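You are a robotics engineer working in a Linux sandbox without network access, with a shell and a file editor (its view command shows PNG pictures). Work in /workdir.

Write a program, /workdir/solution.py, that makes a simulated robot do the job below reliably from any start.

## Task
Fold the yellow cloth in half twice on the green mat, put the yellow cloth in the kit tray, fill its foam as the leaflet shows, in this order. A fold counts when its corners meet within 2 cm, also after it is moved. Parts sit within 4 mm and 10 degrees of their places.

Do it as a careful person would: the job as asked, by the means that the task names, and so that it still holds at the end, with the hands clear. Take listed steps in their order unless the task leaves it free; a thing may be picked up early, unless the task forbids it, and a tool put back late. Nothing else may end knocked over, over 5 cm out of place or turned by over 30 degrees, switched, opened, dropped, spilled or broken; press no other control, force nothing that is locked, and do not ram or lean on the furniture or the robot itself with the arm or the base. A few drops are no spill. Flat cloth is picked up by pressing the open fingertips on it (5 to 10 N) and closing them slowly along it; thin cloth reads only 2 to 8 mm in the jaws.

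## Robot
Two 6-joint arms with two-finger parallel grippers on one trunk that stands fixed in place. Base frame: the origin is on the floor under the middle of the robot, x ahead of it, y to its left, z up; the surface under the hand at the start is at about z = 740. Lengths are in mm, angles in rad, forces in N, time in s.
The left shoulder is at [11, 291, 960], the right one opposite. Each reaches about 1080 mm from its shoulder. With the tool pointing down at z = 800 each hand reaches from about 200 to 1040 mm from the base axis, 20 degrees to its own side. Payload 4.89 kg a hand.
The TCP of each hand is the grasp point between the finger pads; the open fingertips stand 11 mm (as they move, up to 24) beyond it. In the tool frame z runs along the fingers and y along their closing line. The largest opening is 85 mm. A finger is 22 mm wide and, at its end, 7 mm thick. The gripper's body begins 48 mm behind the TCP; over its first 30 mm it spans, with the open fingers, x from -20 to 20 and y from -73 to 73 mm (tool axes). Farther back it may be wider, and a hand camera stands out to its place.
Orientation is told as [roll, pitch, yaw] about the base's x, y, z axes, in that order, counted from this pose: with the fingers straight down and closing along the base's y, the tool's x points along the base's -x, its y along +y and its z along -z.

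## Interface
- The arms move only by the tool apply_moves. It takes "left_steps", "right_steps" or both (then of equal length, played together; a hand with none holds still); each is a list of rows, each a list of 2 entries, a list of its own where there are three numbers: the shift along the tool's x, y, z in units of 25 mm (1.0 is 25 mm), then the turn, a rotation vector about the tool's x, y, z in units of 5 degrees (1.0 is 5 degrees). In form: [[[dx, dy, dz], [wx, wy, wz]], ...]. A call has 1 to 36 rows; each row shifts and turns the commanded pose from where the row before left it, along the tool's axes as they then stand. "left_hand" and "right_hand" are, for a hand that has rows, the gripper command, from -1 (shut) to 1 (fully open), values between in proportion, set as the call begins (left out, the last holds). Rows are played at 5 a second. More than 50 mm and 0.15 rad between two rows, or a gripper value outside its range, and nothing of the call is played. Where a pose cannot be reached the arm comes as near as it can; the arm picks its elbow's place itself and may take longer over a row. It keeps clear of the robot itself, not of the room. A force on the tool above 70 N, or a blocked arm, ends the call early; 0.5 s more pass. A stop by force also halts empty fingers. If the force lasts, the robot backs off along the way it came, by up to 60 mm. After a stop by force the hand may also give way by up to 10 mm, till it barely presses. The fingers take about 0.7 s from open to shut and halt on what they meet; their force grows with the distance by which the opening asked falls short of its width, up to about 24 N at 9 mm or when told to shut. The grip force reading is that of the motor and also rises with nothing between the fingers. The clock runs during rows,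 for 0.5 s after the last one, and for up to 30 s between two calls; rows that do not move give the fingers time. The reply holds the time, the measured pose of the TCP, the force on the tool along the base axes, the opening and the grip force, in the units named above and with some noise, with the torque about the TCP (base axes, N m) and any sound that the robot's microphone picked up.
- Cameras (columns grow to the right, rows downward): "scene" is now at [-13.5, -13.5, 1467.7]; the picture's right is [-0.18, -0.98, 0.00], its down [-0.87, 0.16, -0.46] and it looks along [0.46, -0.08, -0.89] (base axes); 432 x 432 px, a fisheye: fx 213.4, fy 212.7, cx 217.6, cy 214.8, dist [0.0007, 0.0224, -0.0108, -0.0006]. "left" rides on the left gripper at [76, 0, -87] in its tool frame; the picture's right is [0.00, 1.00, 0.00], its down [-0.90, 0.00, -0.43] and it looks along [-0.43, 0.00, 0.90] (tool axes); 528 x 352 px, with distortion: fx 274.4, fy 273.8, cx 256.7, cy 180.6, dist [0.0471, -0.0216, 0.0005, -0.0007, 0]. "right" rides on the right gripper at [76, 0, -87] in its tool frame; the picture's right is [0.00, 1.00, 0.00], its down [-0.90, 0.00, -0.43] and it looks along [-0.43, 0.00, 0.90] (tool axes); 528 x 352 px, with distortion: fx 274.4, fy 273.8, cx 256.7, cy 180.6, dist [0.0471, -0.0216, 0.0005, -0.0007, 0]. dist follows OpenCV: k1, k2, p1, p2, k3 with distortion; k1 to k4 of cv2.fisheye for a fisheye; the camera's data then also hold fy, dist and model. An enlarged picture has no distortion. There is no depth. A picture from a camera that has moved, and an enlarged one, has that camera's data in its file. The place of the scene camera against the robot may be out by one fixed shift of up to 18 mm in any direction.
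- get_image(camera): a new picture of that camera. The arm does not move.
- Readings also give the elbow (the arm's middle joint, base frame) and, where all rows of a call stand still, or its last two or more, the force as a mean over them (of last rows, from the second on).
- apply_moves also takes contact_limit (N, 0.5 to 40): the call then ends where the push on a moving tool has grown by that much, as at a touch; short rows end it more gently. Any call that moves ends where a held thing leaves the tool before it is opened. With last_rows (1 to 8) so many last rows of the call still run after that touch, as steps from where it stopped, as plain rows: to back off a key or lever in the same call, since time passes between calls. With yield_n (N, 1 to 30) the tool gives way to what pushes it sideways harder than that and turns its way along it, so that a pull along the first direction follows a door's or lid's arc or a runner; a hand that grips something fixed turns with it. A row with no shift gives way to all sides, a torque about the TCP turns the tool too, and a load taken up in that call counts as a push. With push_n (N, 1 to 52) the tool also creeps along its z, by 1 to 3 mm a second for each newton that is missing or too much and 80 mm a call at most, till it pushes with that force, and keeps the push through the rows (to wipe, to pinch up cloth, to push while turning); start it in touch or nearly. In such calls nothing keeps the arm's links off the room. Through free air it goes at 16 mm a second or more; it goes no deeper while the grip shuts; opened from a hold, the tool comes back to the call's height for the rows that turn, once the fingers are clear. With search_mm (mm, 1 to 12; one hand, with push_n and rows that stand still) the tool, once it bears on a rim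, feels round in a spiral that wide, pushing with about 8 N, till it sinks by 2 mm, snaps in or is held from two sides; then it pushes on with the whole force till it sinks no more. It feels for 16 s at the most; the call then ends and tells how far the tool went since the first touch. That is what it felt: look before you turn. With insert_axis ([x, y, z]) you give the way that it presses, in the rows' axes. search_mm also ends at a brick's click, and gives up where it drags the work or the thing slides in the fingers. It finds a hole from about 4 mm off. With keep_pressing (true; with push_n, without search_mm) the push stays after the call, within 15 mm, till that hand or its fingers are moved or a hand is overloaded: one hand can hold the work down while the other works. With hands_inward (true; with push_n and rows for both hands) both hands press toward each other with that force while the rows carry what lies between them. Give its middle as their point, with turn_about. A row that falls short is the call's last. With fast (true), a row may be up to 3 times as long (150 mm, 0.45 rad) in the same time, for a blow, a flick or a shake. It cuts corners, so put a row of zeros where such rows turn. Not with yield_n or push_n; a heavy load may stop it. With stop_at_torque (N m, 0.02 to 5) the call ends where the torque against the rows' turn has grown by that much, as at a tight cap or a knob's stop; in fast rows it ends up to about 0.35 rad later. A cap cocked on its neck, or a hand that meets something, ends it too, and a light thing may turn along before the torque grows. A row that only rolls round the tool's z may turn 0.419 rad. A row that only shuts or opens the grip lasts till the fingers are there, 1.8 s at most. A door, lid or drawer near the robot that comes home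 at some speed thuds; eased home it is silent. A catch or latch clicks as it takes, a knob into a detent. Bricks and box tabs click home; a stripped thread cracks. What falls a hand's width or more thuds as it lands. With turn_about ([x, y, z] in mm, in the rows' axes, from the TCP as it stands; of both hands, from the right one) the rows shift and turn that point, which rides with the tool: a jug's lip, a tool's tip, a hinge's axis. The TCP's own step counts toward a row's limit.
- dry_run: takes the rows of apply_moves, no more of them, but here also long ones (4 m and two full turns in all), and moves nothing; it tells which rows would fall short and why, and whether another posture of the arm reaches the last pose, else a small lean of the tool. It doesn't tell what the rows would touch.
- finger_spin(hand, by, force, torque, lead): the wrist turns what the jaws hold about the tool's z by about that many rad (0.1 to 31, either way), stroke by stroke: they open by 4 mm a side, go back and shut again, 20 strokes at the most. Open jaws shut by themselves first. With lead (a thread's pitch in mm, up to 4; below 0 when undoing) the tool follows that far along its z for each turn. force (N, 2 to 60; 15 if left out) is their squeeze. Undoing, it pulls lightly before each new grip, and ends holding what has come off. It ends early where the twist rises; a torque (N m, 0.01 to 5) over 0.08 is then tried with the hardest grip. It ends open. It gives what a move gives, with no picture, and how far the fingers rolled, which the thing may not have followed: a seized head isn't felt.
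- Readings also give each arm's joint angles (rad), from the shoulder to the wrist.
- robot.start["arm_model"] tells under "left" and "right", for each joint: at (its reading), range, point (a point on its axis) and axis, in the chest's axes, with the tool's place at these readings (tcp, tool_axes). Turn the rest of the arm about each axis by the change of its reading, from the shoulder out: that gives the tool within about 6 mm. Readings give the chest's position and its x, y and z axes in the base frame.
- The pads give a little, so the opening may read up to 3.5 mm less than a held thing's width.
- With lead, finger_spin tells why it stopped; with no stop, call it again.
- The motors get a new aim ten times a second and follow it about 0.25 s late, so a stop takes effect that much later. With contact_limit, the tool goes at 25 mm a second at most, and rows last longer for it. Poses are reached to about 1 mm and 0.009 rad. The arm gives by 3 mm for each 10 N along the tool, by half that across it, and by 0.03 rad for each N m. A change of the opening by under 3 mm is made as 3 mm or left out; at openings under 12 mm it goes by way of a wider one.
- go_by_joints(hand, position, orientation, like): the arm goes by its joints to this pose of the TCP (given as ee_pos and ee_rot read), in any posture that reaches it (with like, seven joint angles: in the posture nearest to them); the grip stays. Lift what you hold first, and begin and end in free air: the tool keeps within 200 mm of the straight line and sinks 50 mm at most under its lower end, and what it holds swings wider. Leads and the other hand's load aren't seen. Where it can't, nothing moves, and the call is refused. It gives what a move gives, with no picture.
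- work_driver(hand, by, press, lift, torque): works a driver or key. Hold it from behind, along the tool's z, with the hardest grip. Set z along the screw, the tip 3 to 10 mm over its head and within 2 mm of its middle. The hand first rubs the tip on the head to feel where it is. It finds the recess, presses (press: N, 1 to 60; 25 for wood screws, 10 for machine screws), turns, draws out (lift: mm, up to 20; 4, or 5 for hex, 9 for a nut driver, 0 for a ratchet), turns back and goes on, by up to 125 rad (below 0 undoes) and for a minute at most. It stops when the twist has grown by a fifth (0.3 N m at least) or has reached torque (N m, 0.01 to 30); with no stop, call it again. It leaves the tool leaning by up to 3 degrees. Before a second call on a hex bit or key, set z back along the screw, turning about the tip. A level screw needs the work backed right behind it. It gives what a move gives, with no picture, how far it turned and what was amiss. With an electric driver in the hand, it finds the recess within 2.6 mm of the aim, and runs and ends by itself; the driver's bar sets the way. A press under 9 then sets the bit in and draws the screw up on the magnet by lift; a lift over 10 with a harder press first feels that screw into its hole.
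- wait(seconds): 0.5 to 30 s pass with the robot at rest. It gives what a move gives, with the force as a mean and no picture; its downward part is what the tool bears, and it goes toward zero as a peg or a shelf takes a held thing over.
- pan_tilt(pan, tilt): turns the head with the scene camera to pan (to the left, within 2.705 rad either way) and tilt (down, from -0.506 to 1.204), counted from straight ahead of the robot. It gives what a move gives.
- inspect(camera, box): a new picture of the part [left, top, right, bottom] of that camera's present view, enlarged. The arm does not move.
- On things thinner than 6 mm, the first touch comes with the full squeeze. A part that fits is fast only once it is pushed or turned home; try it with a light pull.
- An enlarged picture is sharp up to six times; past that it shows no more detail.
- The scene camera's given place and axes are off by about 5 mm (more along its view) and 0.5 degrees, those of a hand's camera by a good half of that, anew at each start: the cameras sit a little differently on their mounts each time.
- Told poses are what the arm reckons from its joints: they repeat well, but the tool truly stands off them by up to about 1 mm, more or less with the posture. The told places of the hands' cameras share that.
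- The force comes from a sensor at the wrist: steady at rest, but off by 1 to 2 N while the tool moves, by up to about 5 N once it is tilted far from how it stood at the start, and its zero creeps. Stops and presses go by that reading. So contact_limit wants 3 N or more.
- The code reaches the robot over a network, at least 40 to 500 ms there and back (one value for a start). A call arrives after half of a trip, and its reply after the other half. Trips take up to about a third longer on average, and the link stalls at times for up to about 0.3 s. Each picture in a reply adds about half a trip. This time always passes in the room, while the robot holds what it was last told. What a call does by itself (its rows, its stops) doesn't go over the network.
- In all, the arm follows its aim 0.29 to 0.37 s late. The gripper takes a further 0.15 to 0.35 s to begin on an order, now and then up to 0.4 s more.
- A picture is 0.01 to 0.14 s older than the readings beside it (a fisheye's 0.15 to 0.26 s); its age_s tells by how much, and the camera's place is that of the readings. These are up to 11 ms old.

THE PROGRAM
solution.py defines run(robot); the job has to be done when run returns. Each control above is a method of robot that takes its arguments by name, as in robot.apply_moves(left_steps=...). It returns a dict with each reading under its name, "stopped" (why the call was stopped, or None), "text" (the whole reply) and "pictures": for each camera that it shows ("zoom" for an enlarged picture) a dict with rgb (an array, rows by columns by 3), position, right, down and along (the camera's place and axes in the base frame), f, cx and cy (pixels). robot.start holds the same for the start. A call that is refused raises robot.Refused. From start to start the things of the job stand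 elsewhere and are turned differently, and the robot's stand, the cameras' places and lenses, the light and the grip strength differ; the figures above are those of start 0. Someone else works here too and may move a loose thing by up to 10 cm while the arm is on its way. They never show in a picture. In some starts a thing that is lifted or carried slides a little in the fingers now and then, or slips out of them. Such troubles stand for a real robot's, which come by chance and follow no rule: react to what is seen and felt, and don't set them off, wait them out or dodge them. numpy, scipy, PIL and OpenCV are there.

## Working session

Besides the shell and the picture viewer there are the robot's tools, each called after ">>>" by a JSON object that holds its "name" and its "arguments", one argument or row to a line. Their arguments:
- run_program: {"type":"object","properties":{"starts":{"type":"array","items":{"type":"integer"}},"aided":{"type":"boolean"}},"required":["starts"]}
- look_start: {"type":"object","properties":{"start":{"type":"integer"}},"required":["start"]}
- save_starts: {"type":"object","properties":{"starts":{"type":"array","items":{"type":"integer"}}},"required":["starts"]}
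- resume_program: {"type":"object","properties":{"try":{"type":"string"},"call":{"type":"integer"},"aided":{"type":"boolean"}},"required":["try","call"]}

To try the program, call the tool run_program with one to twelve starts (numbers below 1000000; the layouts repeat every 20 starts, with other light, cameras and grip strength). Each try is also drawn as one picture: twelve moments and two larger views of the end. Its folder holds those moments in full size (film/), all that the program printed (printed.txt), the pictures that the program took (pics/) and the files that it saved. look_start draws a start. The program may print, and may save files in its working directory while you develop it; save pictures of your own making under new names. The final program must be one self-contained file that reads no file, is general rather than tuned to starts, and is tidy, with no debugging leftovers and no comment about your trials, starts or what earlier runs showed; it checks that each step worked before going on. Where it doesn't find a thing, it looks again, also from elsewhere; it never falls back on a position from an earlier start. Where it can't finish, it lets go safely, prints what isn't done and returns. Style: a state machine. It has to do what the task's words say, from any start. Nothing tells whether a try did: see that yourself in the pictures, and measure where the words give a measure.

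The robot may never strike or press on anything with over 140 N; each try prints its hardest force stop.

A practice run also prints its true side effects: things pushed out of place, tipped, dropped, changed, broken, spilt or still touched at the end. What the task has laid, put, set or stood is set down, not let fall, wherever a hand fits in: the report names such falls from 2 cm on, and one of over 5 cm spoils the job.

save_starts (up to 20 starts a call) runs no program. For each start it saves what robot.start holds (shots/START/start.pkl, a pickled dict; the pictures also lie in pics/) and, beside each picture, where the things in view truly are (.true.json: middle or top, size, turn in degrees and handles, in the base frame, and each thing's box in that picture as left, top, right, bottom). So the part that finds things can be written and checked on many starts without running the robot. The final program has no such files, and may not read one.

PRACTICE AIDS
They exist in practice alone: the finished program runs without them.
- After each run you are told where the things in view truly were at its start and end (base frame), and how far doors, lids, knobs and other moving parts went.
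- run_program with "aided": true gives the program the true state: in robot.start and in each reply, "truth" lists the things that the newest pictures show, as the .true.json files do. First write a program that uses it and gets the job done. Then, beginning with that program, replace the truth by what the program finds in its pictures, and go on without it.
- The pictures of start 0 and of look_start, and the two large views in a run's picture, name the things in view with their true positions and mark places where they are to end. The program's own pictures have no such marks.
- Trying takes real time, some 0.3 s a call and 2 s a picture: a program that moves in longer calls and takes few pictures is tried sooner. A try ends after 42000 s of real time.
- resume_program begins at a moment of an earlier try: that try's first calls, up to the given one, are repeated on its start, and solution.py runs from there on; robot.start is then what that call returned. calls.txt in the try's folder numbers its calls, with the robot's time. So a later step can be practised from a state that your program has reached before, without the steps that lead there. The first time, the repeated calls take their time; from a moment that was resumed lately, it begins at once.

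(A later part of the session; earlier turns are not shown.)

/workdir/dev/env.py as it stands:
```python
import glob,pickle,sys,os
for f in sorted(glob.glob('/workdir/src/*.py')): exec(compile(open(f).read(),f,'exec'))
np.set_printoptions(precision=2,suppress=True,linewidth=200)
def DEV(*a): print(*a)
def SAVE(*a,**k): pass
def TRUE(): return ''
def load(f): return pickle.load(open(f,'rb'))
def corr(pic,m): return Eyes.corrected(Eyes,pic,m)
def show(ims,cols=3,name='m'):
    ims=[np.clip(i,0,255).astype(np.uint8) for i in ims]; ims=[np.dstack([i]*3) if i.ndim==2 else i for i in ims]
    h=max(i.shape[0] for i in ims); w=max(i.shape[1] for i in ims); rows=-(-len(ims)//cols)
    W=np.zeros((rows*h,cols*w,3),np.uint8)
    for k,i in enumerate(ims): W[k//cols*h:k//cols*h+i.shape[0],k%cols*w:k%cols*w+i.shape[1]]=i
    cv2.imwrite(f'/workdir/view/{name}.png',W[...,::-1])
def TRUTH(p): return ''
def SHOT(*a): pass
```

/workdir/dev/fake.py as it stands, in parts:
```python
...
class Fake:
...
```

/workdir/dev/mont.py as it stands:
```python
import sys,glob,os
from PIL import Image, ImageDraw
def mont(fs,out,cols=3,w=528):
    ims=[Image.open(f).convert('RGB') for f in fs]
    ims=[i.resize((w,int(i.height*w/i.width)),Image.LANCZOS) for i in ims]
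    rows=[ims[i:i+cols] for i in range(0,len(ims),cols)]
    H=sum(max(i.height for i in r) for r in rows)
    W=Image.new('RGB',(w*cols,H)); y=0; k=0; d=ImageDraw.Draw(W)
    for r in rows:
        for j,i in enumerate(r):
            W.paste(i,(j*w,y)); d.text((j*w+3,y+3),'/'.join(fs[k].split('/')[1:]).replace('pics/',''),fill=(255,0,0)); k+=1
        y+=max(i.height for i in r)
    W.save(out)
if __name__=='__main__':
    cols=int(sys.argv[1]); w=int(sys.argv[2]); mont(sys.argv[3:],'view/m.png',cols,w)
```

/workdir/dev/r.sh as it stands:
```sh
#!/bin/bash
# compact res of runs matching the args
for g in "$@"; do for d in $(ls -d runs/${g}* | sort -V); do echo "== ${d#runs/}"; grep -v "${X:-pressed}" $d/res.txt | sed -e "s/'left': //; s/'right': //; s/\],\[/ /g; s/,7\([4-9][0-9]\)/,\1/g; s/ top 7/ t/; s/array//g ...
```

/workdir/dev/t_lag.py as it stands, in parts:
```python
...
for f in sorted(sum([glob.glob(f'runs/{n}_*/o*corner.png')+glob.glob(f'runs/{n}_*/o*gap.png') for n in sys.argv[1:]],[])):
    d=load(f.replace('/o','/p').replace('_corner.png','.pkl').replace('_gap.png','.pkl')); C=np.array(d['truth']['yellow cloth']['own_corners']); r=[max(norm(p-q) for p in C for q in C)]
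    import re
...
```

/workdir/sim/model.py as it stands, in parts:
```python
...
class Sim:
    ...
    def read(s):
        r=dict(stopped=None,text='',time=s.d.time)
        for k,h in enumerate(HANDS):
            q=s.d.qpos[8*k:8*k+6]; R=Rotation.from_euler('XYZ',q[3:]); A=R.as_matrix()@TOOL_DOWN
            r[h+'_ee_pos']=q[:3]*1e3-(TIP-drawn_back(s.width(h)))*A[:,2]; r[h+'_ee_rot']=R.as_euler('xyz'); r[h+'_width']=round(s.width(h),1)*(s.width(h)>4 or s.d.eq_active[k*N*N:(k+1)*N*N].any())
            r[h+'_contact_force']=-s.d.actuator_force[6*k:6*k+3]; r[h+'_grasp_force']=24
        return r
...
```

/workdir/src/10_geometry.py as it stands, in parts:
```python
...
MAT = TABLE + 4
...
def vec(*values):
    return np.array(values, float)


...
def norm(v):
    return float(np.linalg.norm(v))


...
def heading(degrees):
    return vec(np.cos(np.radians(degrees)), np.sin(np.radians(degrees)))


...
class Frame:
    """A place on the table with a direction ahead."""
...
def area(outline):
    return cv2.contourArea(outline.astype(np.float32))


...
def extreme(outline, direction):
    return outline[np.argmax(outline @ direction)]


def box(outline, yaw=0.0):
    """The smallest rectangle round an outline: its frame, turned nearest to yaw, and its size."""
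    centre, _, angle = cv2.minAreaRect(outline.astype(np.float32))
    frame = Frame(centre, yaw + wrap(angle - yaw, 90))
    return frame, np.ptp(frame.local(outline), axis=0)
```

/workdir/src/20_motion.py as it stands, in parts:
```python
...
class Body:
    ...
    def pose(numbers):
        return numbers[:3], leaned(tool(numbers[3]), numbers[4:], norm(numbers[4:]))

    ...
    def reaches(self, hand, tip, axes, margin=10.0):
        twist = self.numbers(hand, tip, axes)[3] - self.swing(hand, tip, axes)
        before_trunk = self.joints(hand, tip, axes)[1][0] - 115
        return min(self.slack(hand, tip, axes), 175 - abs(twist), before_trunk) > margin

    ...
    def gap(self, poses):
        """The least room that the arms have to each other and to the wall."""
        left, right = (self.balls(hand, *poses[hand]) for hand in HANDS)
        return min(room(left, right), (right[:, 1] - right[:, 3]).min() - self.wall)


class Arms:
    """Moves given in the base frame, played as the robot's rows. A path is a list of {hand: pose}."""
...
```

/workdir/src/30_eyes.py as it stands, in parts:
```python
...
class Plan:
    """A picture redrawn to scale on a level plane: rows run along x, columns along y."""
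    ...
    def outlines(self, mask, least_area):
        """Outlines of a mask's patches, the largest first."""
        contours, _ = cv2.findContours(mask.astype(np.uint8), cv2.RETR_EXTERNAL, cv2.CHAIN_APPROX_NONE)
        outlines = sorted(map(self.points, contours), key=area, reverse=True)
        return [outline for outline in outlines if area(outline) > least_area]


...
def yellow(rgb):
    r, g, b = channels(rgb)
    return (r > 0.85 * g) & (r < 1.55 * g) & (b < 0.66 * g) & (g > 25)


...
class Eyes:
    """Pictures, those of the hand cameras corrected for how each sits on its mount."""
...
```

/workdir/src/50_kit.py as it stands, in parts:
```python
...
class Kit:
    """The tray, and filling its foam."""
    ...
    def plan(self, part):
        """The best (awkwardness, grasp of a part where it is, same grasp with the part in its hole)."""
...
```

```bash
cd /workdir && X='pressed\|tray\|find\|took\|down\|move\|check\|survey\|calib\|STATE\|diagonals\|lie open yet' dev/r.sh 152_start4 152_start5 | cut -c1-110 | head -130
```

```text
== 152_start4
33 mat 689.1 179.1 0.0
45 look 26693 241. 163. 34.4 699,258,45 664,195,45 850,216,45 798,338,45 t97 sp 196
55 take 12.0, 22.8 676,245,45 664,194,44 850,216,45 798,338,45 t98 sp 197
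61 look 28203 264. 153. 20.2 537,200,45 528,140,45 729,153,45 719,266,45 t98 sp 229
74 take 1.9, 22.7, 6.7, 14.9 534,198,45 529,133,45 727,142,45 705,268,48 t95 sp 222
76 gap 130 1.0 1.9, 2.4 527,150,74 506,36,829 544,47,986 546,136,937 top 1047 sp 236
82 look 49393 278. 242. 12.8 601,165,46 661,-25,45 869,78,45 758,156,45 t74 sp 282
87 look 49440 278. 243. 12.7 601,165,46 661,-25,45 869,78,45 758,156,45 t74 sp 282
102 take 4.5, 4.6, 3.2, 2.4 611,176,56 687,-11,59 867,82,45 758,156,45 t77 sp 273
104 gap 220 -1.0 2.9, 2.4 689,213,998 690,9,1016 706,6,814 685,236,810 top 1047 sp 307
110 look 61154 265. 257. 2.0 406,211,51 367,21,41 623,-5,45 617,219,45 t72 sp 319
118 dragged -1.4, 0.3, 5.2, 0.7, 0.1, 3.1 429,216,50 419,4,41 685,0,45 622,216,45 t74 sp 335
125 look 63197 270. 254. 5.8 429,216,50 419,4,41 687,0,45 622,216,45 t74 sp 337
132 dragged 0.1, -5.1, 7.9 424,331,52 388,122,41 652,91,45 621,265,46 t76 sp 331
136 look 64075 273. 266. -1.2 426,331,52 388,125,41 652,91,45 618,269,47 t74 sp 330
141 look 64206 273. 267. -0.5968093872070312 426,331,52 388,125,41 652,91,45 618,269,47 t74 sp 330
156 take 4.5, 4.7, 2.4, 22.5 433,328,51 402,117,41 645,94,45 618,270,45 t76 sp 316
158 gap 219 1.0 1.9, 2.4 497,250,810 508,-9,818 517,-9,991 545,219,980 top 1045 sp 317
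164 look 65796 253. 287. 1.9 621,254,57 625,-14,45 807,-12,45 787,234,45 t65 sp 325
174 dragged 4.5, 0.5, 6.5, 4.8, -0.3, 6.6 493,248,57 500,-17,45 785,-12,45 760,210,50 t71 sp 391
178 look 69278 300. 260. -3.4 493,248,58 477,53,45 750,-20,45 757,210,51 t89 sp 372
186 dragged -1.1, -4.8, 7.5 501,352,58 498,77,45 775,87,45 757,312,57 t65 sp 381
190 look 79158 293. 291. 1.8 500,352,58 498,77,45 775,87,45 758,311,56 t64 sp 382
195 look 79180 294. 290. 1.7 500,352,58 498,77,45 775,87,45 758,311,56 t64 sp 382
210 take 10.4, 22.5, 3.2, 2.7 505,356,57 520,92,58 773,89,45 745,312,50 t68 sp 378
212 gap 269 -1.0 9.9, 2.9 700,253,1002 719,-23,991 709,-21,811 704,231,828 top 1047 sp 334
218 look 67086 243. 292. 2.3 418,252,41 421,-25,49 624,-25,45 607,254,45 t66 sp 345
227 dragged -0.3, 0.8, 0.7, 0.8, 0. , 2.6 427,243,41 442,-35,49 656,-21,45 612,269,45 t65 sp 350
237 look 67979 250. 296. 6.3 427,243,41 442,-35,49 656,-21,45 612,269,45 t64 sp 350
244 dragged 0.3, -3.1, 4.9 420,355,41 415,75,49 629,80,45 602,372,45 t64 sp 351
248 look 64645 244. 302. 5.2 423,371,41 420,91,49 633,97,45 580,379,45 t72 sp 345
253 look 64670 245. 302. 5.2 423,371,41 420,91,49 633,97,45 580,379,45 t72 sp 345
267 take 1.9, 22.6, 2.4, 23.0 428,374,41 420,96,50 626,93,45 578,376,51 t65 sp 344
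269 gap 276 1.0 1.9, 2.4 526,264,843 530,-10,822 517,-43,989 534,246,989 top 1045 sp 340
275 look 67450 242. 310. -3.1 647,272,58 620,-13,45 801,-43,45 804,242,57 t62 sp 351
283 dragged 5. , 0.3, 5.5, 4.7, -0.8, 5.5 512,277,59 497,3,45 775,-32,45 767,242,45 t59 sp 406
287 look 86225 302. 299. -4.1 509,278,59 495,5,45 771,-32,45 767,242,45 t60 sp 406
296 dragged -0.3, -4.6, 6.5 520,391,59 490,106,45 771,76,45 764,345,48 t60 sp 403
300 look 86313 297. 306. -4.7 519,392,59 490,106,45 771,76,45 764,344,48 t60 sp 404
305 look 86310 296. 306. -4.5 519,392,59 490,106,45 771,76,45 764,344,48 t60 sp 404
320 take 2.4, 22.6, 2.4, 22.6 527,393,56 505,106,45 766,77,45 756,350,45 t60 sp 396
322 gap 276 -1.0 2.4, 2.4 717,254,995 726,-33,992 714,-45,814 712,226,837 top 1045 sp 350
328 look 70340 240. 301. 0.713188648223877 432,253,41 436,-35,49 625,-43,45 616,252,45 t57 sp 353
339 dragged 0. , 1.1, 2. , -0.5, 0.3, 2.8 434,246,41 453,-43,44 648,-40,45 627,253,45 t55 sp 357
349 look 69295 239. 303. 3.3 434,246,41 453,-43,44 648,-40,45 626,253,45 t55 sp 357
356 dragged 0.2, -3.9, 6. 428,352,41 447,60,45 642,66,45 619,362,45 t55 sp 357
360 look 70373 240. 304. 3.3 428,351,41 447,60,45 642,66,45 619,362,45 t55 sp 356
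365 look 70395 240. 304. 3.4 428,351,41 447,60,45 642,66,45 619,362,45 t55 sp 356
380 take 2.4, 22.7, 2.4, 22.8 434,349,41 454,60,48 635,65,45 611,362,45 t60 sp 348
382 gap 281 1.0 2.4, 2.4 512,250,814 527,-32,816 520,-46,990 520,250,991 top 1047 sp 344
388 look 72422 244. 308. 0.21142259240150452 619,251,55 616,-36,45 801,-45,45 799,250,45 t57 sp 348
396 dragged 5.8, 0.6, 6.8, 4.9, -0.7, 6.3 487,250,55 501,-29,45 780,-41,45 778,252,45 t55 sp 413
400 look 88418 301. 300. 0.0 486,250,56 498,-27,45 778,-42,45 776,251,45 t56 sp 413
408 dragged 0.1, -5.4, 7.5 489,330,57 493,40,45 773,37,45 774,333,45 t57 sp 408
412 look 87647 297. 307. 0.784824550151825 489,330,56 493,40,45 773,37,45 774,333,45 t56 sp 408
425 take 2.4, 22.8, 1.9, 22.5 501,334,53 501,47,45 766,40,45 762,336,45 t63 sp 396
428 hangs 2.4, 1.9 771,256,62 778,-25,61 777,-29,60 782,254,73 top 904 sp 285
429 laid 677,258,45 664,-23,48 678,-37,45 666,257,47 t67 sp 295
442 met 4.0, 1.9 676,258,45 672,226,54 680,227,51 674,258,47 t73 sp 33
448 zipped 4.0, 2.4 676,258,45 670,227,52 677,234,49 674,258,47 t71 sp 32
451 hangs 3.5, 2.4 778,258,60 800,244,70 803,251,59 781,257,60 top 905 sp 28
452 laid 674,259,45 671,242,51 677,252,48 676,258,45 t76 sp 18
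463 look 22882 158. 154. -1.8 674,259,45 675,239,51 677,253,50 676,258,45 t67 sp 21
467 gap seen 17.0 674,259,45 675,239,51 677,253,50 676,258,45 t67 sp 21
470 drawn 17.0 0.3 0.5 -0.2 674,260,45 675,241,51 677,255,50 676,258,45 t67 sp 20
474 look 22888 158. 154. -1.9 674,259,45 675,241,50 677,255,49 676,258,45 t67 sp 19
478 gap seen 15.9 674,259,45 675,241,50 677,255,49 676,258,45 t67 sp 19
484 look 22863 158. 154. -1.8 674,259,45 675,241,50 677,255,49 676,258,45 t67 sp 19
499 shut 4.0, 3.2 674,259,45 675,241,50 677,255,49 676,258,45 t72 sp 19
501 behind 0.0 1.0 3.5, 3.2
503 hangs 3.5, 3.2 748,-132,800 773,-136,813 774,-122,805 752,-128,805 top 941 sp 28
512 look 22886 154. 154. 0.0 637,-127,45 641,-144,51 639,-125,52 640,-127,46 t62 sp 19
516 gap seen 0.6525798475318472 637,-127,45 641,-144,51 639,-125,52 640,-127,46 t62 sp 19
650 look 22878 154. 154. 0.0 637,-127,45 641,-144,51 639,-125,52 640,-127,46 t62 sp 19
654 gap seen 13.7 637,-127,45 641,-144,51 639,-125,52 640,-127,46 t62 sp 19
== 152_start5
33 mat 688.9 180.4 0.0
45 look 27358 225. 165. 5.5 595,226,58 568,159,45 759,144,45 742,298,47 t90 sp 223
59 take 2.6, 28.7, 3.2, 29.0 600,223,50 568,159,45 742,117,56 719,306,45 t90 sp 211
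61 gap 220 1.0 2.6, 3.2 522,209,801 459,0,844 549,-36,1030 526,228,1003 top 1052 sp 336
67 look 60577 255. 286. 9.2 604,204,45 666,-44,50 893,-44,41 816,223,45 t71 sp 381
76 dragged 5.6, 0.7, 7.1, 4.7, 1.2, 6.9 473,180,45 549,-64,47 828,-39,47 763,241,45 t68 sp 417
80 look 78770 308. 293. 13.0 471,179,45 549,-64,47 826,-38,47 762,241,45 t68 sp 416
89 dragged 1.8, -4.7, 6.7 448,282,41 538,2,45 808,73,46 736,353,45 t56 sp 416
93 look 85036 296. 302. 15.2 448,282,41 538,2,45 809,73,46 736,353,45 t56 sp 417
105 take 2.6, 28.4, 1.9, 28.9 460,288,45 544,8,45 800,73,47 720,355,45 t61 sp 402
108 hangs 2.6, 1.9 790,259,55 770,-18,56 801,-38,64 790,253,62 top 904 sp 297
109 laid 677,262,45 676,-30,49 676,-37,53 675,254,47 t67 sp 299
122 met 4.8, 1.9 677,262,45 678,218,52 675,207,48 674,254,47 t74 sp 55
128 zipped 3.8, 2.6 676,262,45 676,218,51 674,208,48 673,255,47 t73 sp 54
131 hangs 3.5, 1.9 787,261,56 793,243,66 791,244,58 788,256,58 top 905 sp 21
132 laid 672,266,45 675,241,49 674,249,47 671,260,47 t74 sp 25
143 look 22627 159. 152. 0.46205270290374756 671,266,45 676,239,49 673,250,47 670,261,47 t66 sp 28
147 gap seen 23.1 671,266,45 676,239,49 673,250,47 670,261,47 t66 sp 28
151 drawn 23.1 0.7 0.4 0.2 670,265,45 679,256,49 674,260,46 669,262,47 t68 sp 13
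155 look 22852 161. 154. -1.5 670,266,45 680,254,47 674,263,48 670,262,47 t68 sp 16
159 gap seen 11.2 670,266,45 680,254,47 674,263,48 670,262,47 t68 sp 16
165 look 22845 159. 154. 0.0 670,266,45 680,254,47 674,263,48 670,262,47 t68 sp 16
179 shut 3.8, 1.9 670,266,45 678,256,49 674,263,48 670,262,47 t68 sp 13
181 behind 0.0 1.0 3.5, 1.9
183 hangs 3.5, 1.9 755,-132,91 767,-134,802 763,-125,96 756,-131,97 top 936 sp 16
192 look 23184 165. 153. 4.6 623,-108,45 639,-124,48 632,-109,46 623,-109,47 t62 sp 23
192 FAIL stow the cloth is not in its place
197 look 23467 165. 153. 4.4 623,-108,45 639,-124,48 632,-109,46 623,-109,47 t62 sp 23
206 look 23526 165. 153. 4.8 623,-108,45 639,-124,48 632,-109,46 623,-109,47 t62 sp 23
220 look 28287 305. 137. 9.9 616,108,45 738,139,45 565,158,46 472,63,54 t90 sp 277
231 take 0.6, 29.3, 2.9, 29.0 617,108,45 738,139,45 566,158,45 504,59,60 t92 sp 248
242 take 8.3, 23.7 617,108,45 738,139,45 566,158,45 507,74,61 t94 sp 241
244 gap 99 -1.0 3.2, 2.9 709,156,924 749,27,63 661,177,895 701,97,984 top 1059 sp 237
244 FAIL spread the arms have no room
250 look 37381 209. 266. 33.1 576,105,45 750,18,45 600,188,45 525,96,45 t88 sp 238
264 take 4.5, 3.9, 3.5, 28.7 576,105,45 739,-10,51 600,189,45 526,95,45 t80 sp 243
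266 gap 239 1.0 4.5, 3.5 516,3,818 535,-41,1030 513,225,978 510,260,887 top 1054 sp 334
272 look 58159 246. 292. -5.0 643,-13,46 862,-33,45 790,226,46 702,261,64 t68 sp 335
281 dragged 4.9, -0.5, 7. , 4.5, 0. , 5.7 465,2,50 725,-36,45 796,230,45 523,276,64 t67 sp 402
285 look 79092 301. 294. -9.7 464,2,45 723,-36,45 795,230,45 522,276,64 t67 sp 402
292 dragged -1.9, -5.9, 9. 470,109,46 740,51,45 811,330,45 537,380,64 t64 sp 406
296 look 85335 296. 305. -12.2 470,109,46 740,51,45 811,330,45 537,380,64 t64 sp 406
301 look 85196 295. 305. -12.1 470,109,46 740,51,45 811,330,45 537,380,64 t64 sp 406
315 take 2.6, 28.9, 2.6, 28.3 492,104,51 737,55,45 802,336,45 555,376,64 t64 sp 387
317 gap 276 -1.0 2.6, 2.6 704,-42,1010 726,-36,817 724,247,815 705,238,1001 top 1047 sp 349
323 look 69630 243. 301. 0.0 423,-46,41 622,-36,45 621,251,45 439,245,41 t60 sp 357
332 dragged -1.4, -0.5, 3.9, -5.5, 0.7, 8.4 432,-49,41 670,-36,45 663,249,45 461,237,41 t62 sp 377
339 look 73088 264. 299. 1.1 432,-49,41 670,-36,45 664,245,45 461,237,41 t62 sp 375
346 dragged 0.2, -5.9, 7.2 443,63,41 668,74,45 663,359,45 467,345,41 t61 sp 369
350 look 73048 254. 303. 1.7 443,64,41 667,75,45 663,361,45 467,347,41 t61 sp 370
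355 look 73078 252. 305. 0.5787255167961121 443,64,41 667,75,45 663,361,45 467,347,41 t61 sp 370
369 take 2.6, 29.0, 3.5, 3.3 448,66,41 646,71,45 652,363,45 473,351,41 t66 sp 360
371 gap 277 1.0 2.6, 2.9 519,-40,813 522,-46,1006 519,249,991 515,248,813 top 1046 sp 352
```

```bash
cd /workdir && python3 dev/mont.py 5 300 runs/152_start5/o192_look.png runs/152_start0/o343_gap.png runs/152_start13/o308_gap.png runs/152_start4/o516_gap.png runs/152_start4/o654_gap.png runs/152_start4/o467_gap.png runs/152_start4/o300_look.png runs/152_start5/o296_look.png runs/152_start5/o093_look.png runs/152_start0/o137_look.png; grep -n "diagonals" runs/152_start4/res.txt runs/152_start5/res.txt | grep ":29[0-9] \|:30[0-9] "; X='pressed\|tray\|find\|took\|down\|move\|check\|survey\|calib\|STATE\|diagonals\|lie open yet\|dragged\|take' dev/r.sh 152_start5 | cut -c1-110 | sed -n '36,100p'
```

```text
runs/152_start4/res.txt:80:300   diagonals 386.4 408.1
runs/152_start4/res.txt:85:305   diagonals 386.6 408.8
runs/152_start5/res.txt:71:296   diagonals 403.8 395.1
runs/152_start5/res.txt:76:301   diagonals 401.9 395.6
317 gap 276 -1.0 2.6, 2.6 704,-42,1010 726,-36,817 724,247,815 705,238,1001 top 1047 sp 349
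323 look 69630 243. 301. 0.0 423,-46,41 622,-36,45 621,251,45 439,245,41 t60 sp 357
339 look 73088 264. 299. 1.1 432,-49,41 670,-36,45 664,245,45 461,237,41 t62 sp 375
350 look 73048 254. 303. 1.7 443,64,41 667,75,45 663,361,45 467,347,41 t61 sp 370
355 look 73078 252. 305. 0.5787255167961121 443,64,41 667,75,45 663,361,45 467,347,41 t61 sp 370
371 gap 277 1.0 2.6, 2.9 519,-40,813 522,-46,1006 519,249,991 515,248,813 top 1046 sp 352
377 look 71536 244. 304. 1.9 625,-46,45 830,-43,49 800,248,45 620,243,60 t62 sp 355
390 look 87254 300. 298. 1.0 492,-50,45 780,-43,45 779,244,45 491,238,59 t59 sp 411
402 look 86541 296. 303. 2.0 499,53,45 775,62,45 776,354,45 488,340,59 t59 sp 409
417 hangs 2.9, 1.9 785,-33,59 786,-34,69 779,254,60 758,252,64 top 903 sp 288
418 laid 676,-36,45 671,-35,47 676,256,48 675,258,45 t68 sp 294
431 met 3.8, 2.6 675,242,47 662,212,54 668,261,46 675,258,45 t74 sp 50
437 zipped 3.5, 1.9 671,243,48 662,216,55 668,261,46 675,258,45 t74 sp 46
440 hangs 3.2, 1.9 795,263,69 791,258,68 780,260,56 767,253,56 top 906 sp 32
441 laid 669,264,53 667,262,51 676,262,45 678,257,45 t70 sp 14
454 look 22748 155. 153. 0.0 672,262,53 667,262,51 676,262,45 677,256,45 t75 sp 13
458 gap seen 5.3 672,262,53 667,262,51 676,262,45 677,256,45 t75 sp 13
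464 look 22736 155. 153. 0.0 672,262,53 667,262,51 676,262,45 677,256,45 t75 sp 13
478 shut 3.5, 9.6 665,263,52 665,263,51 674,262,45 677,256,45 t77 sp 16
480 behind 0.0 1.0 3.5, 9.6
482 hangs 3.5, 9.9 765,-114,829 763,-112,825 751,-114,806 743,-135,98 top 951 sp 43
491 look 23562 159. 156. 1.4 623,-119,52 621,-116,51 630,-116,45 633,-132,45 t75 sp 21
491 FAIL stow the cloth is not in its place
496 look 23476 156. 156. 1.4 623,-119,52 621,-116,51 630,-116,45 633,-132,45 t75 sp 21
505 look 23484 157. 156. 1.2 623,-119,52 621,-116,51 630,-116,45 633,-132,45 t75 sp 21
522 look 21175 248. 125. -0.42440032958984375 781,123,45 761,112,45 627,115,48 642,100,45 t88 sp 154
534 gap 87 -1.0 3.5, 2.9 704,24,72 730,153,814 716,127,1032 730,107,952 top 1047 sp 280
534 FAIL spread the arms have no room
540 look 28222 250. 164. -5.8 702,30,51 673,151,45 507,129,61 571,116,45 t99 sp 219
551 gap 257 1.0 1.6, 3.8 521,7,1029 528,165,942 543,228,890 509,30,813 top 1053 sp 262
557 look 58127 254. 287. -11.3 851,7,53 763,161,53 686,245,45 633,6,60 t69 sp 290
570 look 74848 300. 289. -13.2 752,30,45 725,167,49 544,304,45 478,36,60 t64 sp 344
582 look 76546 281. 306. -17.2 756,58,45 740,280,49 588,421,45 500,149,60 t66 sp 400
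587 look 76489 281. 306. -17.1 756,58,45 740,280,49 588,421,45 500,149,60 t66 sp 400
604 gap 268 -1.0 3.2, 8.3 700,-11,812 711,240,836 722,254,1005 690,-36,1029 top 1045 sp 337
610 look 70886 254. 294. 0.0 626,-39,48 615,245,45 414,251,46 369,-18,41 t67 sp 360
629 look 73005 277. 293. 0.7638981342315674 665,-35,45 646,244,45 432,242,45 392,-35,48 t69 sp 377
640 look 73495 276. 301. 0.0 665,73,45 645,346,45 429,356,45 387,77,48 t67 sp 373
645 look 73505 277. 301. 0.0 665,73,45 645,346,45 429,356,45 387,77,48 t67 sp 373
662 gap 276 1.0 2.6, 2.6 522,-42,990 521,247,994 529,250,816 511,-33,816 top 1046 sp 340
668 look 71510 244. 305. -0.220367431640625 802,-41,45 807,247,47 622,257,45 622,-33,60 t60 sp 348
681 look 86829 300. 298. -1.3 772,-39,45 784,248,45 492,259,45 493,-31,60 t60 sp 409
694 look 84356 294. 304. -2.0 767,62,46 781,336,45 495,367,45 500,78,60 t60 sp 409
699 look 84465 295. 304. -2.2 767,62,46 781,336,45 495,367,45 500,78,60 t60 sp 409
713 gap 275 -1.0 2.6, 9.0 697,-41,811 705,238,804 717,254,1005 691,-39,1024 top 1045 sp 354
719 look 74322 255. 300. -2.3 627,-52,48 638,240,45 424,253,45 392,-22,41 t63 sp 366
737 look 75339 273. 300. -2.5 659,-52,46 652,241,45 430,246,43 392,-23,41 t61 sp 376
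748 look 74960 261. 303. -3.4 651,51,46 663,333,45 436,357,46 396,82,41 t65 sp 374
753 look 75025 261. 303. -3.4 651,51,46 663,333,45 436,357,46 396,82,41 t65 sp 374
770 gap 279 1.0 2.6, 2.6 522,-43,991 521,248,992 541,248,814 516,-32,818 top 1046 sp 341
776 look 71854 243. 306. 0.0 799,-43,45 801,248,46 617,255,45 622,-31,60 t60 sp 349
789 look 87511 301. 298. 0.0 778,-40,48 775,250,45 484,255,45 492,-30,60 t60 sp 416
801 look 84396 297. 304. 2.5 774,72,46 770,345,45 481,357,45 510,72,60 t60 sp 409
806 look 84477 297. 305. 2.4 774,72,46 770,345,45 481,357,45 510,72,60 t60 sp 409
821 gap 275 -1.0 2.6, 9.0 695,-45,813 708,236,803 720,254,1005 691,-33,1031 top 1046 sp 356
827 look 77321 287. 300. -2.4 627,-54,48 637,238,45 428,243,41 343,-31,49 t58 sp 399
843 look 75938 264. 302. 0.0 662,-53,47 653,239,45 438,234,41 379,-41,54 t56 sp 392
854 look 78051 288. 301. -4.3 652,47,47 659,326,45 451,343,44 368,72,54 t58 sp 386
859 look 78083 287. 301. -3.3 652,47,47 659,326,45 451,343,44 368,72,54 t58 sp 386
876 gap 279 1.0 2.6, 2.6 523,-43,991 521,249,992 545,248,814 513,-33,815 top 1047 sp 341
882 look 71848 244. 305. 0.20910775661468506 804,-41,45 802,251,46 618,255,45 622,-33,58 t58 sp 350
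895 look 87620 300. 298. 0.5589655637741089 780,-39,48 779,251,45 484,252,45 494,-32,59 t59 sp 415
908 look 83864 291. 307. 1.4 771,65,46 771,344,45 488,355,45 505,67,58 t59 sp 405
913 look 83830 290. 309. 2.6 771,65,46 771,344,45 488,355,45 505,67,58 t59 sp 405
927 gap 275 -1.0 2.6, 9.6 710,-43,811 725,238,802 726,255,1003 704,-29,1004 top 1045 sp 355
```

View /workdir/view/m.png

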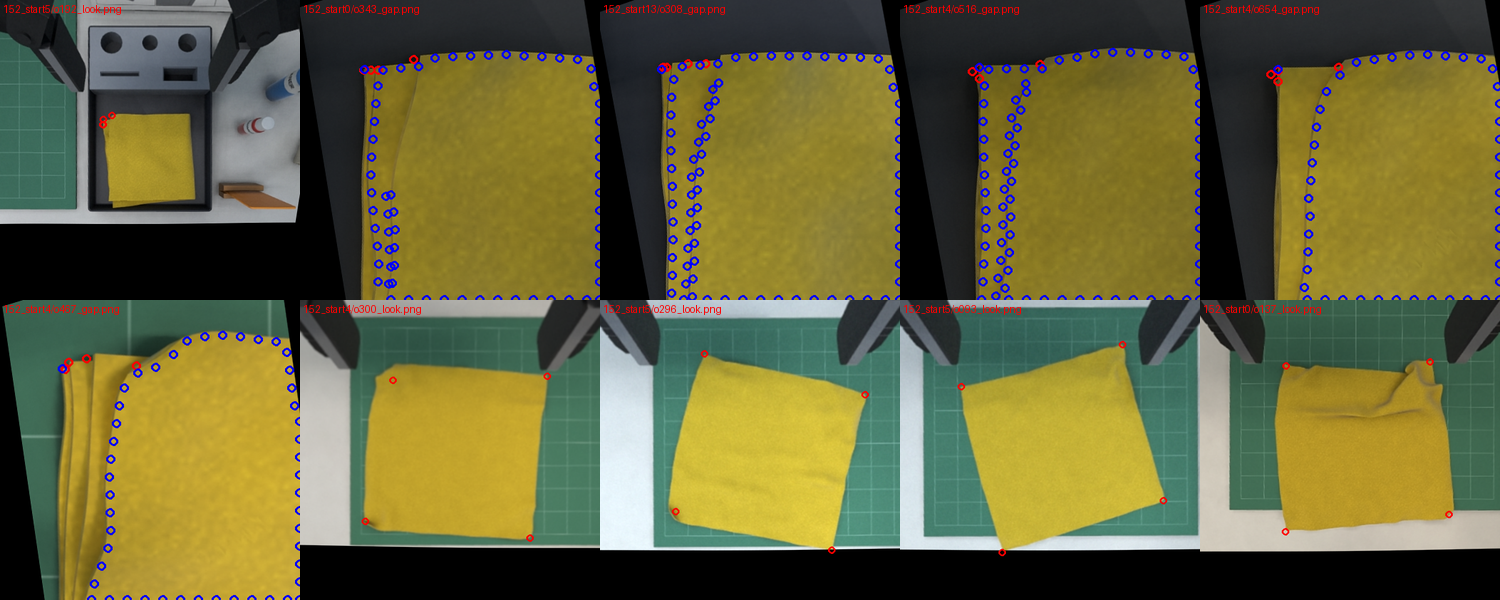

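```bash
cd /workdir && grep -h "tray" runs/152_start5/res.txt; grep -h "tray" runs/152_start10/res.txt; grep -A3 "corner_gap>aim>travel" runs/152_start4/log.txt | cut -c1-140 | grep -v "^ *C"; grep -B8 -m1 "FAIL fill" runs/152_start10/log.txt | cut -c1-170; tail -32 runs/152_start11/res.txt | head -9 | cut -c1-150; grep -h " mat " runs/152*/res.txt
```

```text
39 rough tray [ 596.1 -191. ] [ 626.1 -185. ] 0.0 -601.0
162 tray 0.57 [ 629.2 -190.   770. ] -0.09565373644098105
189 tray 0.56 [ 629.2 -190.   770. ] -0.10479180772241663
461 tray 0.56 [ 629.3 -190.2  770. ] 0.007964597534806432
488 tray 0.56 [ 629.  -190.2  770. ] -0.10879650044769562
42 rough tray [ 660.7 -259. ] [ 674.7 -235. ] 0.0 -655.0
174 tray 0.58 [ 679.7 -241.5  770. ] 0.47844030288126926
202 tray 0.57 [ 679.5 -241.6  770. ] 0.43103343515852144
223 tray 0.57 [ 679.5 -241.3  770. ] 0.44287277019704446
250 tray 0.57 [ 679.6 -241.5  770. ] 0.44819312401454786
265 tray 0.57 [ 679.3 -241.6  770. ] 0.4590379465024956
280 tray 0.57 [ 679.4 -241.3  770. ] 0.3808853475397212
295 tray 0.57 [ 679.7 -241.4  770. ] 0.329927131585226
310 tray 0.57 [ 679.5 -241.4  770. ] 0.35720930997901346
325 tray 0.57 [ 679.5 -241.4  770. ] 0.4075838345990285
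340 tray 0.57 [ 679.3 -241.5  770. ] 0.46535577536519773
355 tray 0.57 [ 679.5 -241.7  770. ] 0.4812515800456317
370 tray 0.57 [ 679.5 -241.5  770. ] 0.41354722464602933
385 tray 0.57 [ 679.5 -241.3  770. ] 0.4387525850559098
400 tray 0.57 [ 679.3 -241.6  770. ] 0.3815472965936784
464 t=939.0 r=2109 corner_gap>aim>travel  {left_steps: 15, right_steps: 15, left_hand: 1.0, right_hand: 1.0}
     l [648.7, 254.2, 882.7] [ -0.1 -15.1 -81.4] F[1.3, 1.1, -0.4] w85.1 g0.1
     r [520.1, -289.4, 993.7] [ 0.1 -0.2 40.1] F[-0.1, -0.5, -0.2] w85.1 g0.0
--
475 t=958.1 r=2128 corner_gap>aim>travel  {left_steps: 15, right_steps: 15, left_hand: 1.0, right_hand: 1.0}
     l [648.9, 254.2, 883.3] [  0.2 -14.8 -81.9] F[0.7, 0.1, -0.7] w85.1 g0.2
     r [519.8, -290.2, 993.6] [ 0.   0.4 39.8] F[0.3, -0.6, -0.9] w85.1 g0.1
--
513 t=1029.5 r=2284 corner_gap>aim>travel  {left_steps: 15, right_steps: 15, left_hand: 1.0, right_hand: 1.0}
     l [519.5, 390.3, 994.0] [ -0.2  -0.3 -39.9] F[0.0, 0.2, 0.1] w85.1 g0.1
     r [613.6, -128.1, 882.7] [ -0.2 -15.1 -80. ] F[-0.1, -0.8, -0.5] w85.1 g0.0
--
651 t=1321.4 r=2484 corner_gap>aim>travel  {left_steps: 15, right_steps: 15, left_hand: 1.0, right_hand: 1.0}
     l [520.0, 390.1, 993.9] [  0.    0.  -39.8] F[-0.1, 0.5, 1.0] w85.1 g0.1
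     r [614.8, -128.6, 883.2] [  0.3 -14.9 -80.3] F[0.5, -1.2, -1.0] w85.1 g0.1
     r [765.5, -501.7, 875.4] [-0.3 10.9 75. ] F[-0.4, -0.3, 0.1] w48.0 g0.1
     C [[689,-184,745],[688,-188,750],[692,-175,745],[687,-181,745]] top 766 sp 14
246 t=477.6 r=1088 put_in>move>let_go  {right_steps: 1, right_hand: 0.34}
     r [765.5, -501.6, 875.6] [-0.3 10.9 75. ] F[-0.5, -0.7, 0.0] w57.2 g0.0
     C [[689,-184,745],[688,-188,750],[692,-175,745],[687,-181,745]] top 766 sp 14
247 t=479.3 r=1088 put_in>move>let_go  {right_steps: 4}
     r [767.3, -493.1, 925.1] [-0.3 10.9 75. ] F[-0.4, -0.4, -0.5] w57.2 g0.0
     C [[689,-184,745],[688,-188,750],[692,-175,745],[687,-181,745]] top 766 sp 14
## FAIL fill the arms have no room
380 move [array([ 500., -460.,  782.,  -97.,    1.,   10.]), array([ 752., -236.,  786.,    0.,  -10.,   -0.])] 50
380 FAIL fill the arm has no room to carry the felt block
380 STATE fill [[692,-128,745],[690,-138,750],[692,-127,747],[689,-127,746]] top 761 sp 12
383 tray 0.42 [ 679.4 -187.9  770. ] 0.07069491335223
392 find felt block 0.47 [ 500.4 -459.8  770. ] [0.0, 0.0, 1.0] T[501, -461, 770] -5 0
392 move [array([ 500., -460.,  782.,  -96.,    1.,   10.]), array([ 752., -236.,  786.,    0.,  -10.,   -0.])] 50
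392 FAIL fill the arm has no room to carry the felt block
392 STATE fill [[692,-128,745],[690,-138,750],[692,-127,747],[689,-127,746]] top 761 sp 12
395 tray 0.41 [ 679.2 -187.9  770. ] 3.815876693377084e-05
33 mat [793.2 179.7] 0.0
36 mat [732.6 129.7] 0.0
33 mat [731.4 180.8] -0.2953338623046875
36 mat [722.4 179.9] 0.0
33 mat [684.7  78.7] 0.0
36 mat [736.4  80.3] 0.0
33 mat [689.1 179.1] 0.0
33 mat [688.9 180.4] 0.0
```

```bash
cd /workdir && grep "rough tray" runs/152*/res.txt; python3 - <<'E'
exec(open('/workdir/dev/env.py').read()); exec(open('/workdir/dev/fake.py').read())
r=Fake(); a=Arms(r); k=Kit(a,None); k.tray=Frame((680,-189),0); a.body.wall=-601
for x in (500,600,730):
  for z in (782,902):
    p=a.body.pose(vec(x,-460,z,-97,1,10)); print(x,z,a.body.gap({**a.PARK,'right':p}),a.body.reaches('right',*p))
E
```

```text
runs/152_start0/res.txt:39 rough tray [ 693.3 -206.6] [ 727.3 -183.6] 0.0 -600.6
runs/152_start10/res.txt:42 rough tray [ 660.7 -259. ] [ 674.7 -235. ] 0.0 -655.0
runs/152_start11/res.txt:39 rough tray [ 637.4 -195.4] [ 677.4 -183.4] 0.0 -599.4
runs/152_start13/res.txt:42 rough tray [ 652.5 -193.2] [ 676.5 -185.2] 0.0 -601.2
runs/152_start14/res.txt:39 rough tray [ 572.  -298.8] [ 629.  -285.8] 0.0 -702.8
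runs/152_start15/res.txt:42 rough tray [ 659.6 -302.3] [ 676.6 -290.3] 0.0 -700.3
runs/152_start4/res.txt:39 rough tray [ 592.6 -178.8] [ 628.6 -185.8] 0.0 -600.8
runs/152_start5/res.txt:39 rough tray [ 596.1 -191. ] [ 626.1 -185. ] 0.0 -601.0
500 782 12.50049786732393 True
500 902 12.50049786732393 True
600 782 4.988258844820393 True
600 902 4.988258844820393 True
730 782 -1.0640579142266233 True
730 902 -1.0640579142266233 True
```

```bash
cd /workdir && cat > dev/t_open.py <<'E'
exec(open('/workdir/dev/env.py').read())
import re
rows=[];ims=[]
for g in sys.argv[1:]:
  for d in sorted(glob.glob(f'runs/{g}_*')):
    last=None
    for l in open(d+'/res.txt'):
        m=re.match(r'(\d+) look (\d+)',l)
        if not m or int(m[2])<80500: continue
        f=f'{d}/p{int(m[1]):03d}.pkl'
        if not os.path.exists(f): continue
        P=load(f); C=np.array(P['truth']['yellow cloth']['own_corners'])
        if last is not None and np.abs(C-last).max()<3: continue
        last=C
        pic=dict(P['pic'],fingers=Eyes.FINGERS); plan=Plan(pic,C.mean(0),260,MAT+2); o=plan.outlines(yellow(plan.rgb),5000)[0]
        fr,size=box(o); out=[]
        for turn in (45,135,225,315):
            c=extreme(o,heading(fr.yaw+turn)); i=np.argmin(np.linalg.norm(o-c,axis=1)); st=np.roll(o,-i,0); L=[]
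            for side in (st[:200],st[::-1][:200]):
                r=np.linalg.norm(side-c,axis=1); pts=side[(r>45)&(r<110)]; L.append(cv2.fitLine(np.float32(pts),cv2.DIST_L2,0,.01,.01).ravel())
            t=np.linalg.solve(np.c_[L[0][:2],-L[1][:2]],L[1][2:]-L[0][2:]); X=L[0][2:]+t[0]*L[0][:2]
            T=C[np.argmin(np.linalg.norm(C[:,:2]-X,axis=1))]
            dd=np.linalg.norm(o-X,axis=1).min(); out.append(f'{dd:4.0f}/{norm(T[:2]-X):3.0f},{T[2]-745:2.0f}')
            if dd>7:
                im=Plan(pic,X,50,MAT+2,0.6).rgb[::-1,::-1].copy(); q=(166-(T[:2]-X+50)/0.6)[::-1]; cv2.circle(im,tuple(int(v) for v in q),3,(255,0,0),1); cv2.putText(im,out[-1],(0,12),0,.45,(255,0,0)); ims.append(im)
        dg=[np.ptp(o@heading(fr.yaw+t)) for t in (45,-45)]
        print(d[5:],m[1],round(area(o)),size.round(),round(sum(dg)),*out)
show(ims[:48],8)
E
python3 dev/t_open.py 152 134 114
```

```text
152_start0 235 88032 [301. 302.] 815    4/  5, 0    7/  3,-4   12/ 26,-4    5/ 14, 2
152_start0 248 87867 [297. 306.] 817    5/  3, 0    6/  4,-4    9/ 14,-4    6/ 15, 2
152_start10 81 86812 [310. 296.] 812   11/  5, 0    7/ 13, 0    9/ 19,-4    1/  6, 8
152_start10 93 87769 [299. 307.] 827    4/  6, 0    2/  8, 0    6/ 14, 0    4/ 12,22
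152_start11 112 87240 [294. 303.] 814    5/  2, 0    3/  6,-4   12/ 15,-3    4/  9, 1
152_start13 204 88119 [301. 299.] 822    7/  2, 0    5/  3,-1    8/ 11, 0    3/  8, 1
152_start13 217 87818 [297. 304.] 821    4/  2, 0    5/  2,-4    8/  9,-2    3/  7, 3
152_start14 91 87640 [299. 305.] 822    3/  7, 0    4/  7, 0    4/ 11, 0    3/  5, 0
152_start15 79 85650 [306. 295.] 811    1/  2, 0    0/  4, 0    1/  7, 0    3/  2, 0
152_start15 91 87904 [297. 306.] 826    1/  3, 0    2/  5, 0    5/  7, 0    3/  1, 0
152_start4 287 86653 [302. 300.] 797   10/ 19, 0    8/ 20,14   14/ 29, 0    5/  3, 0
152_start4 300 86775 [297. 307.] 796   21/ 39, 3    8/ 20,14    8/ 13, 0    4/  4, 0
152_start4 400 88820 [302. 300.] 820    4/  7, 0    3/ 13,11   13/ 27, 0    5/  4, 0
152_start4 412 88178 [297. 308.] 815    4/  4, 0    3/ 13,11   10/ 14, 0   10/  5, 0
152_start5 93 85276 [297. 302.] 815    6/  6, 0    2/  1,-4    3/  4, 0    2/  1, 1
152_start5 296 85602 [296. 305.] 800    5/  7, 0   13/ 23,19    4/  5, 1    6/  6, 0
152_start5 390 87526 [301. 298.] 817    7/  6, 0    7/ 13,14    8/  9, 0    4/  4, 0
152_start5 402 86816 [296. 303.] 813    7/  6, 0    6/ 11,14    6/  8, 0    5/  4, 0
152_start5 681 87060 [301. 298.] 814    5/  5, 0    4/  8, 0    2/  9,15    6/  5, 0
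152_start5 694 84637 [295. 305.] 795    9/ 24, 0    4/  6, 0    1/  9,15    6/  7, 1
152_start5 789 87756 [301. 300.] 820    6/  7, 0    4/  7, 0    7/ 15,15    3/  5, 3
152_start5 801 84628 [297. 305.] 792   12/ 28, 0    4/  5, 0    6/ 15,15    6/  7, 1
152_start5 895 87836 [300. 298.] 822    5/  4, 0    4/  5, 0    2/ 11,14    3/  5, 3
152_start5 908 84125 [290. 308.] 795    9/ 23, 0    4/  5, 0    3/ 11,13    5/  8, 1
152_start5 1000 88174 [302. 301.] 820    6/  6, 0    5/  5, 0    7/ 15,11    2/  6, 3
152_start5 1012 84653 [295. 307.] 792   10/ 24, 0    4/  5, 0    7/ 16,11    6/  8, 1
134_start1 83 87000 [296. 304.] 819    3/  5, 0    4/  3,-4    8/ 12, 5    3/  4, 8
134_start2 56 80554 [302. 294.] 740    1/ 10, 0    1/  7,-4   37/ 61, 0   18/ 39, 0
134_start2 67 84975 [298. 302.] 802    1/ 14, 0    1/  7,-4   17/ 22,-4    7/ 12, 7
134_start2 118 86424 [295. 307.] 805    6/  6, 0   15/  4,-4   12/ 21, 6    8/ 13,10
134_start3 62 82966 [302. 295.] 795    3/  4, 3    4/  3, 1   12/ 19,-4    1/  8, 7
134_start3 73 86710 [297. 305.] 817    4/  5, 3    3/  3, 1   12/ 19,-4    1/  3, 7
134_start4 138 82580 [299. 300.] 803    4/  4, 0    4/  4, 8   13/ 22,-4    7/  5, 0
134_start4 150 83530 [293. 306.] 792   13/ 17, 0    3/  7, 8   11/ 15,-4    5/  5, 0
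134_start4 203 83300 [295. 305.] 773    1/  5, 0    5/ 49, 0    8/ 13, 0    5/  3, 0
134_start4 252 84304 [294. 305.] 771   16/ 27, 0   29/ 46, 0   12/ 14,-4    7/  6, 0
134_start6 68 86816 [296. 304.] 818    4/  4, 0    4/  6,-4   14/ 22,-4    3/  8, 7
134_start7 71 88588 [299. 308.] 823    3/  7, 0    6/  6,-4   11/ 15,-4    4/  9, 7
134_start8 55 87022 [298. 304.] 819    4/  4, 0    4/  0,-4   10/  9,-4    3/  3, 2
134_start9 43 83398 [298. 295.] 803    7/  9, 0    4/  2,-4    8/ 19,-3    4/  7,14
134_start9 55 85496 [294. 303.] 811    7/ 11, 0    1/  5,-4    7/  8,-4    1/  6,14
114_start27 83 84703 [291. 301.] 807    5/  4, 0    1/  2,-4    6/ 10,-4    1/  7, 7
114_start28 54 85874 [300. 301.] 815    3/  6, 0    3/  8, 0    3/  5,-4    2/  5, 0
114_start28 67 87942 [298. 306.] 823    5/  8, 0    3/  7, 0    3/  5,-4    3/  6, 0
114_start31 83 86662 [295. 304.] 814    5/  7, 0    2/  5,-3    1/  3,-4    2/  4, 3
114_start32 62 88322 [300. 307.] 820    6/  5, 0    1/  5,-4    3/  6,-4    6/ 22,14
114_start33 56 81818 [303. 292.] 795    2/  5,10    2/  3,-4    9/ 11,-4    5/  5, 3
114_start33 68 86607 [297. 304.] 823    3/  5,10    1/  3,-4    6/  5,-4    3/ 10,22
```

```bash
cd /workdir && python3 dev/mont.py 5 300 runs/152_start5/o{681,694,789,801,908}_look.png runs/152_start4/o{275,287,388,400,412}_look.png
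```

```text
(no output)
```

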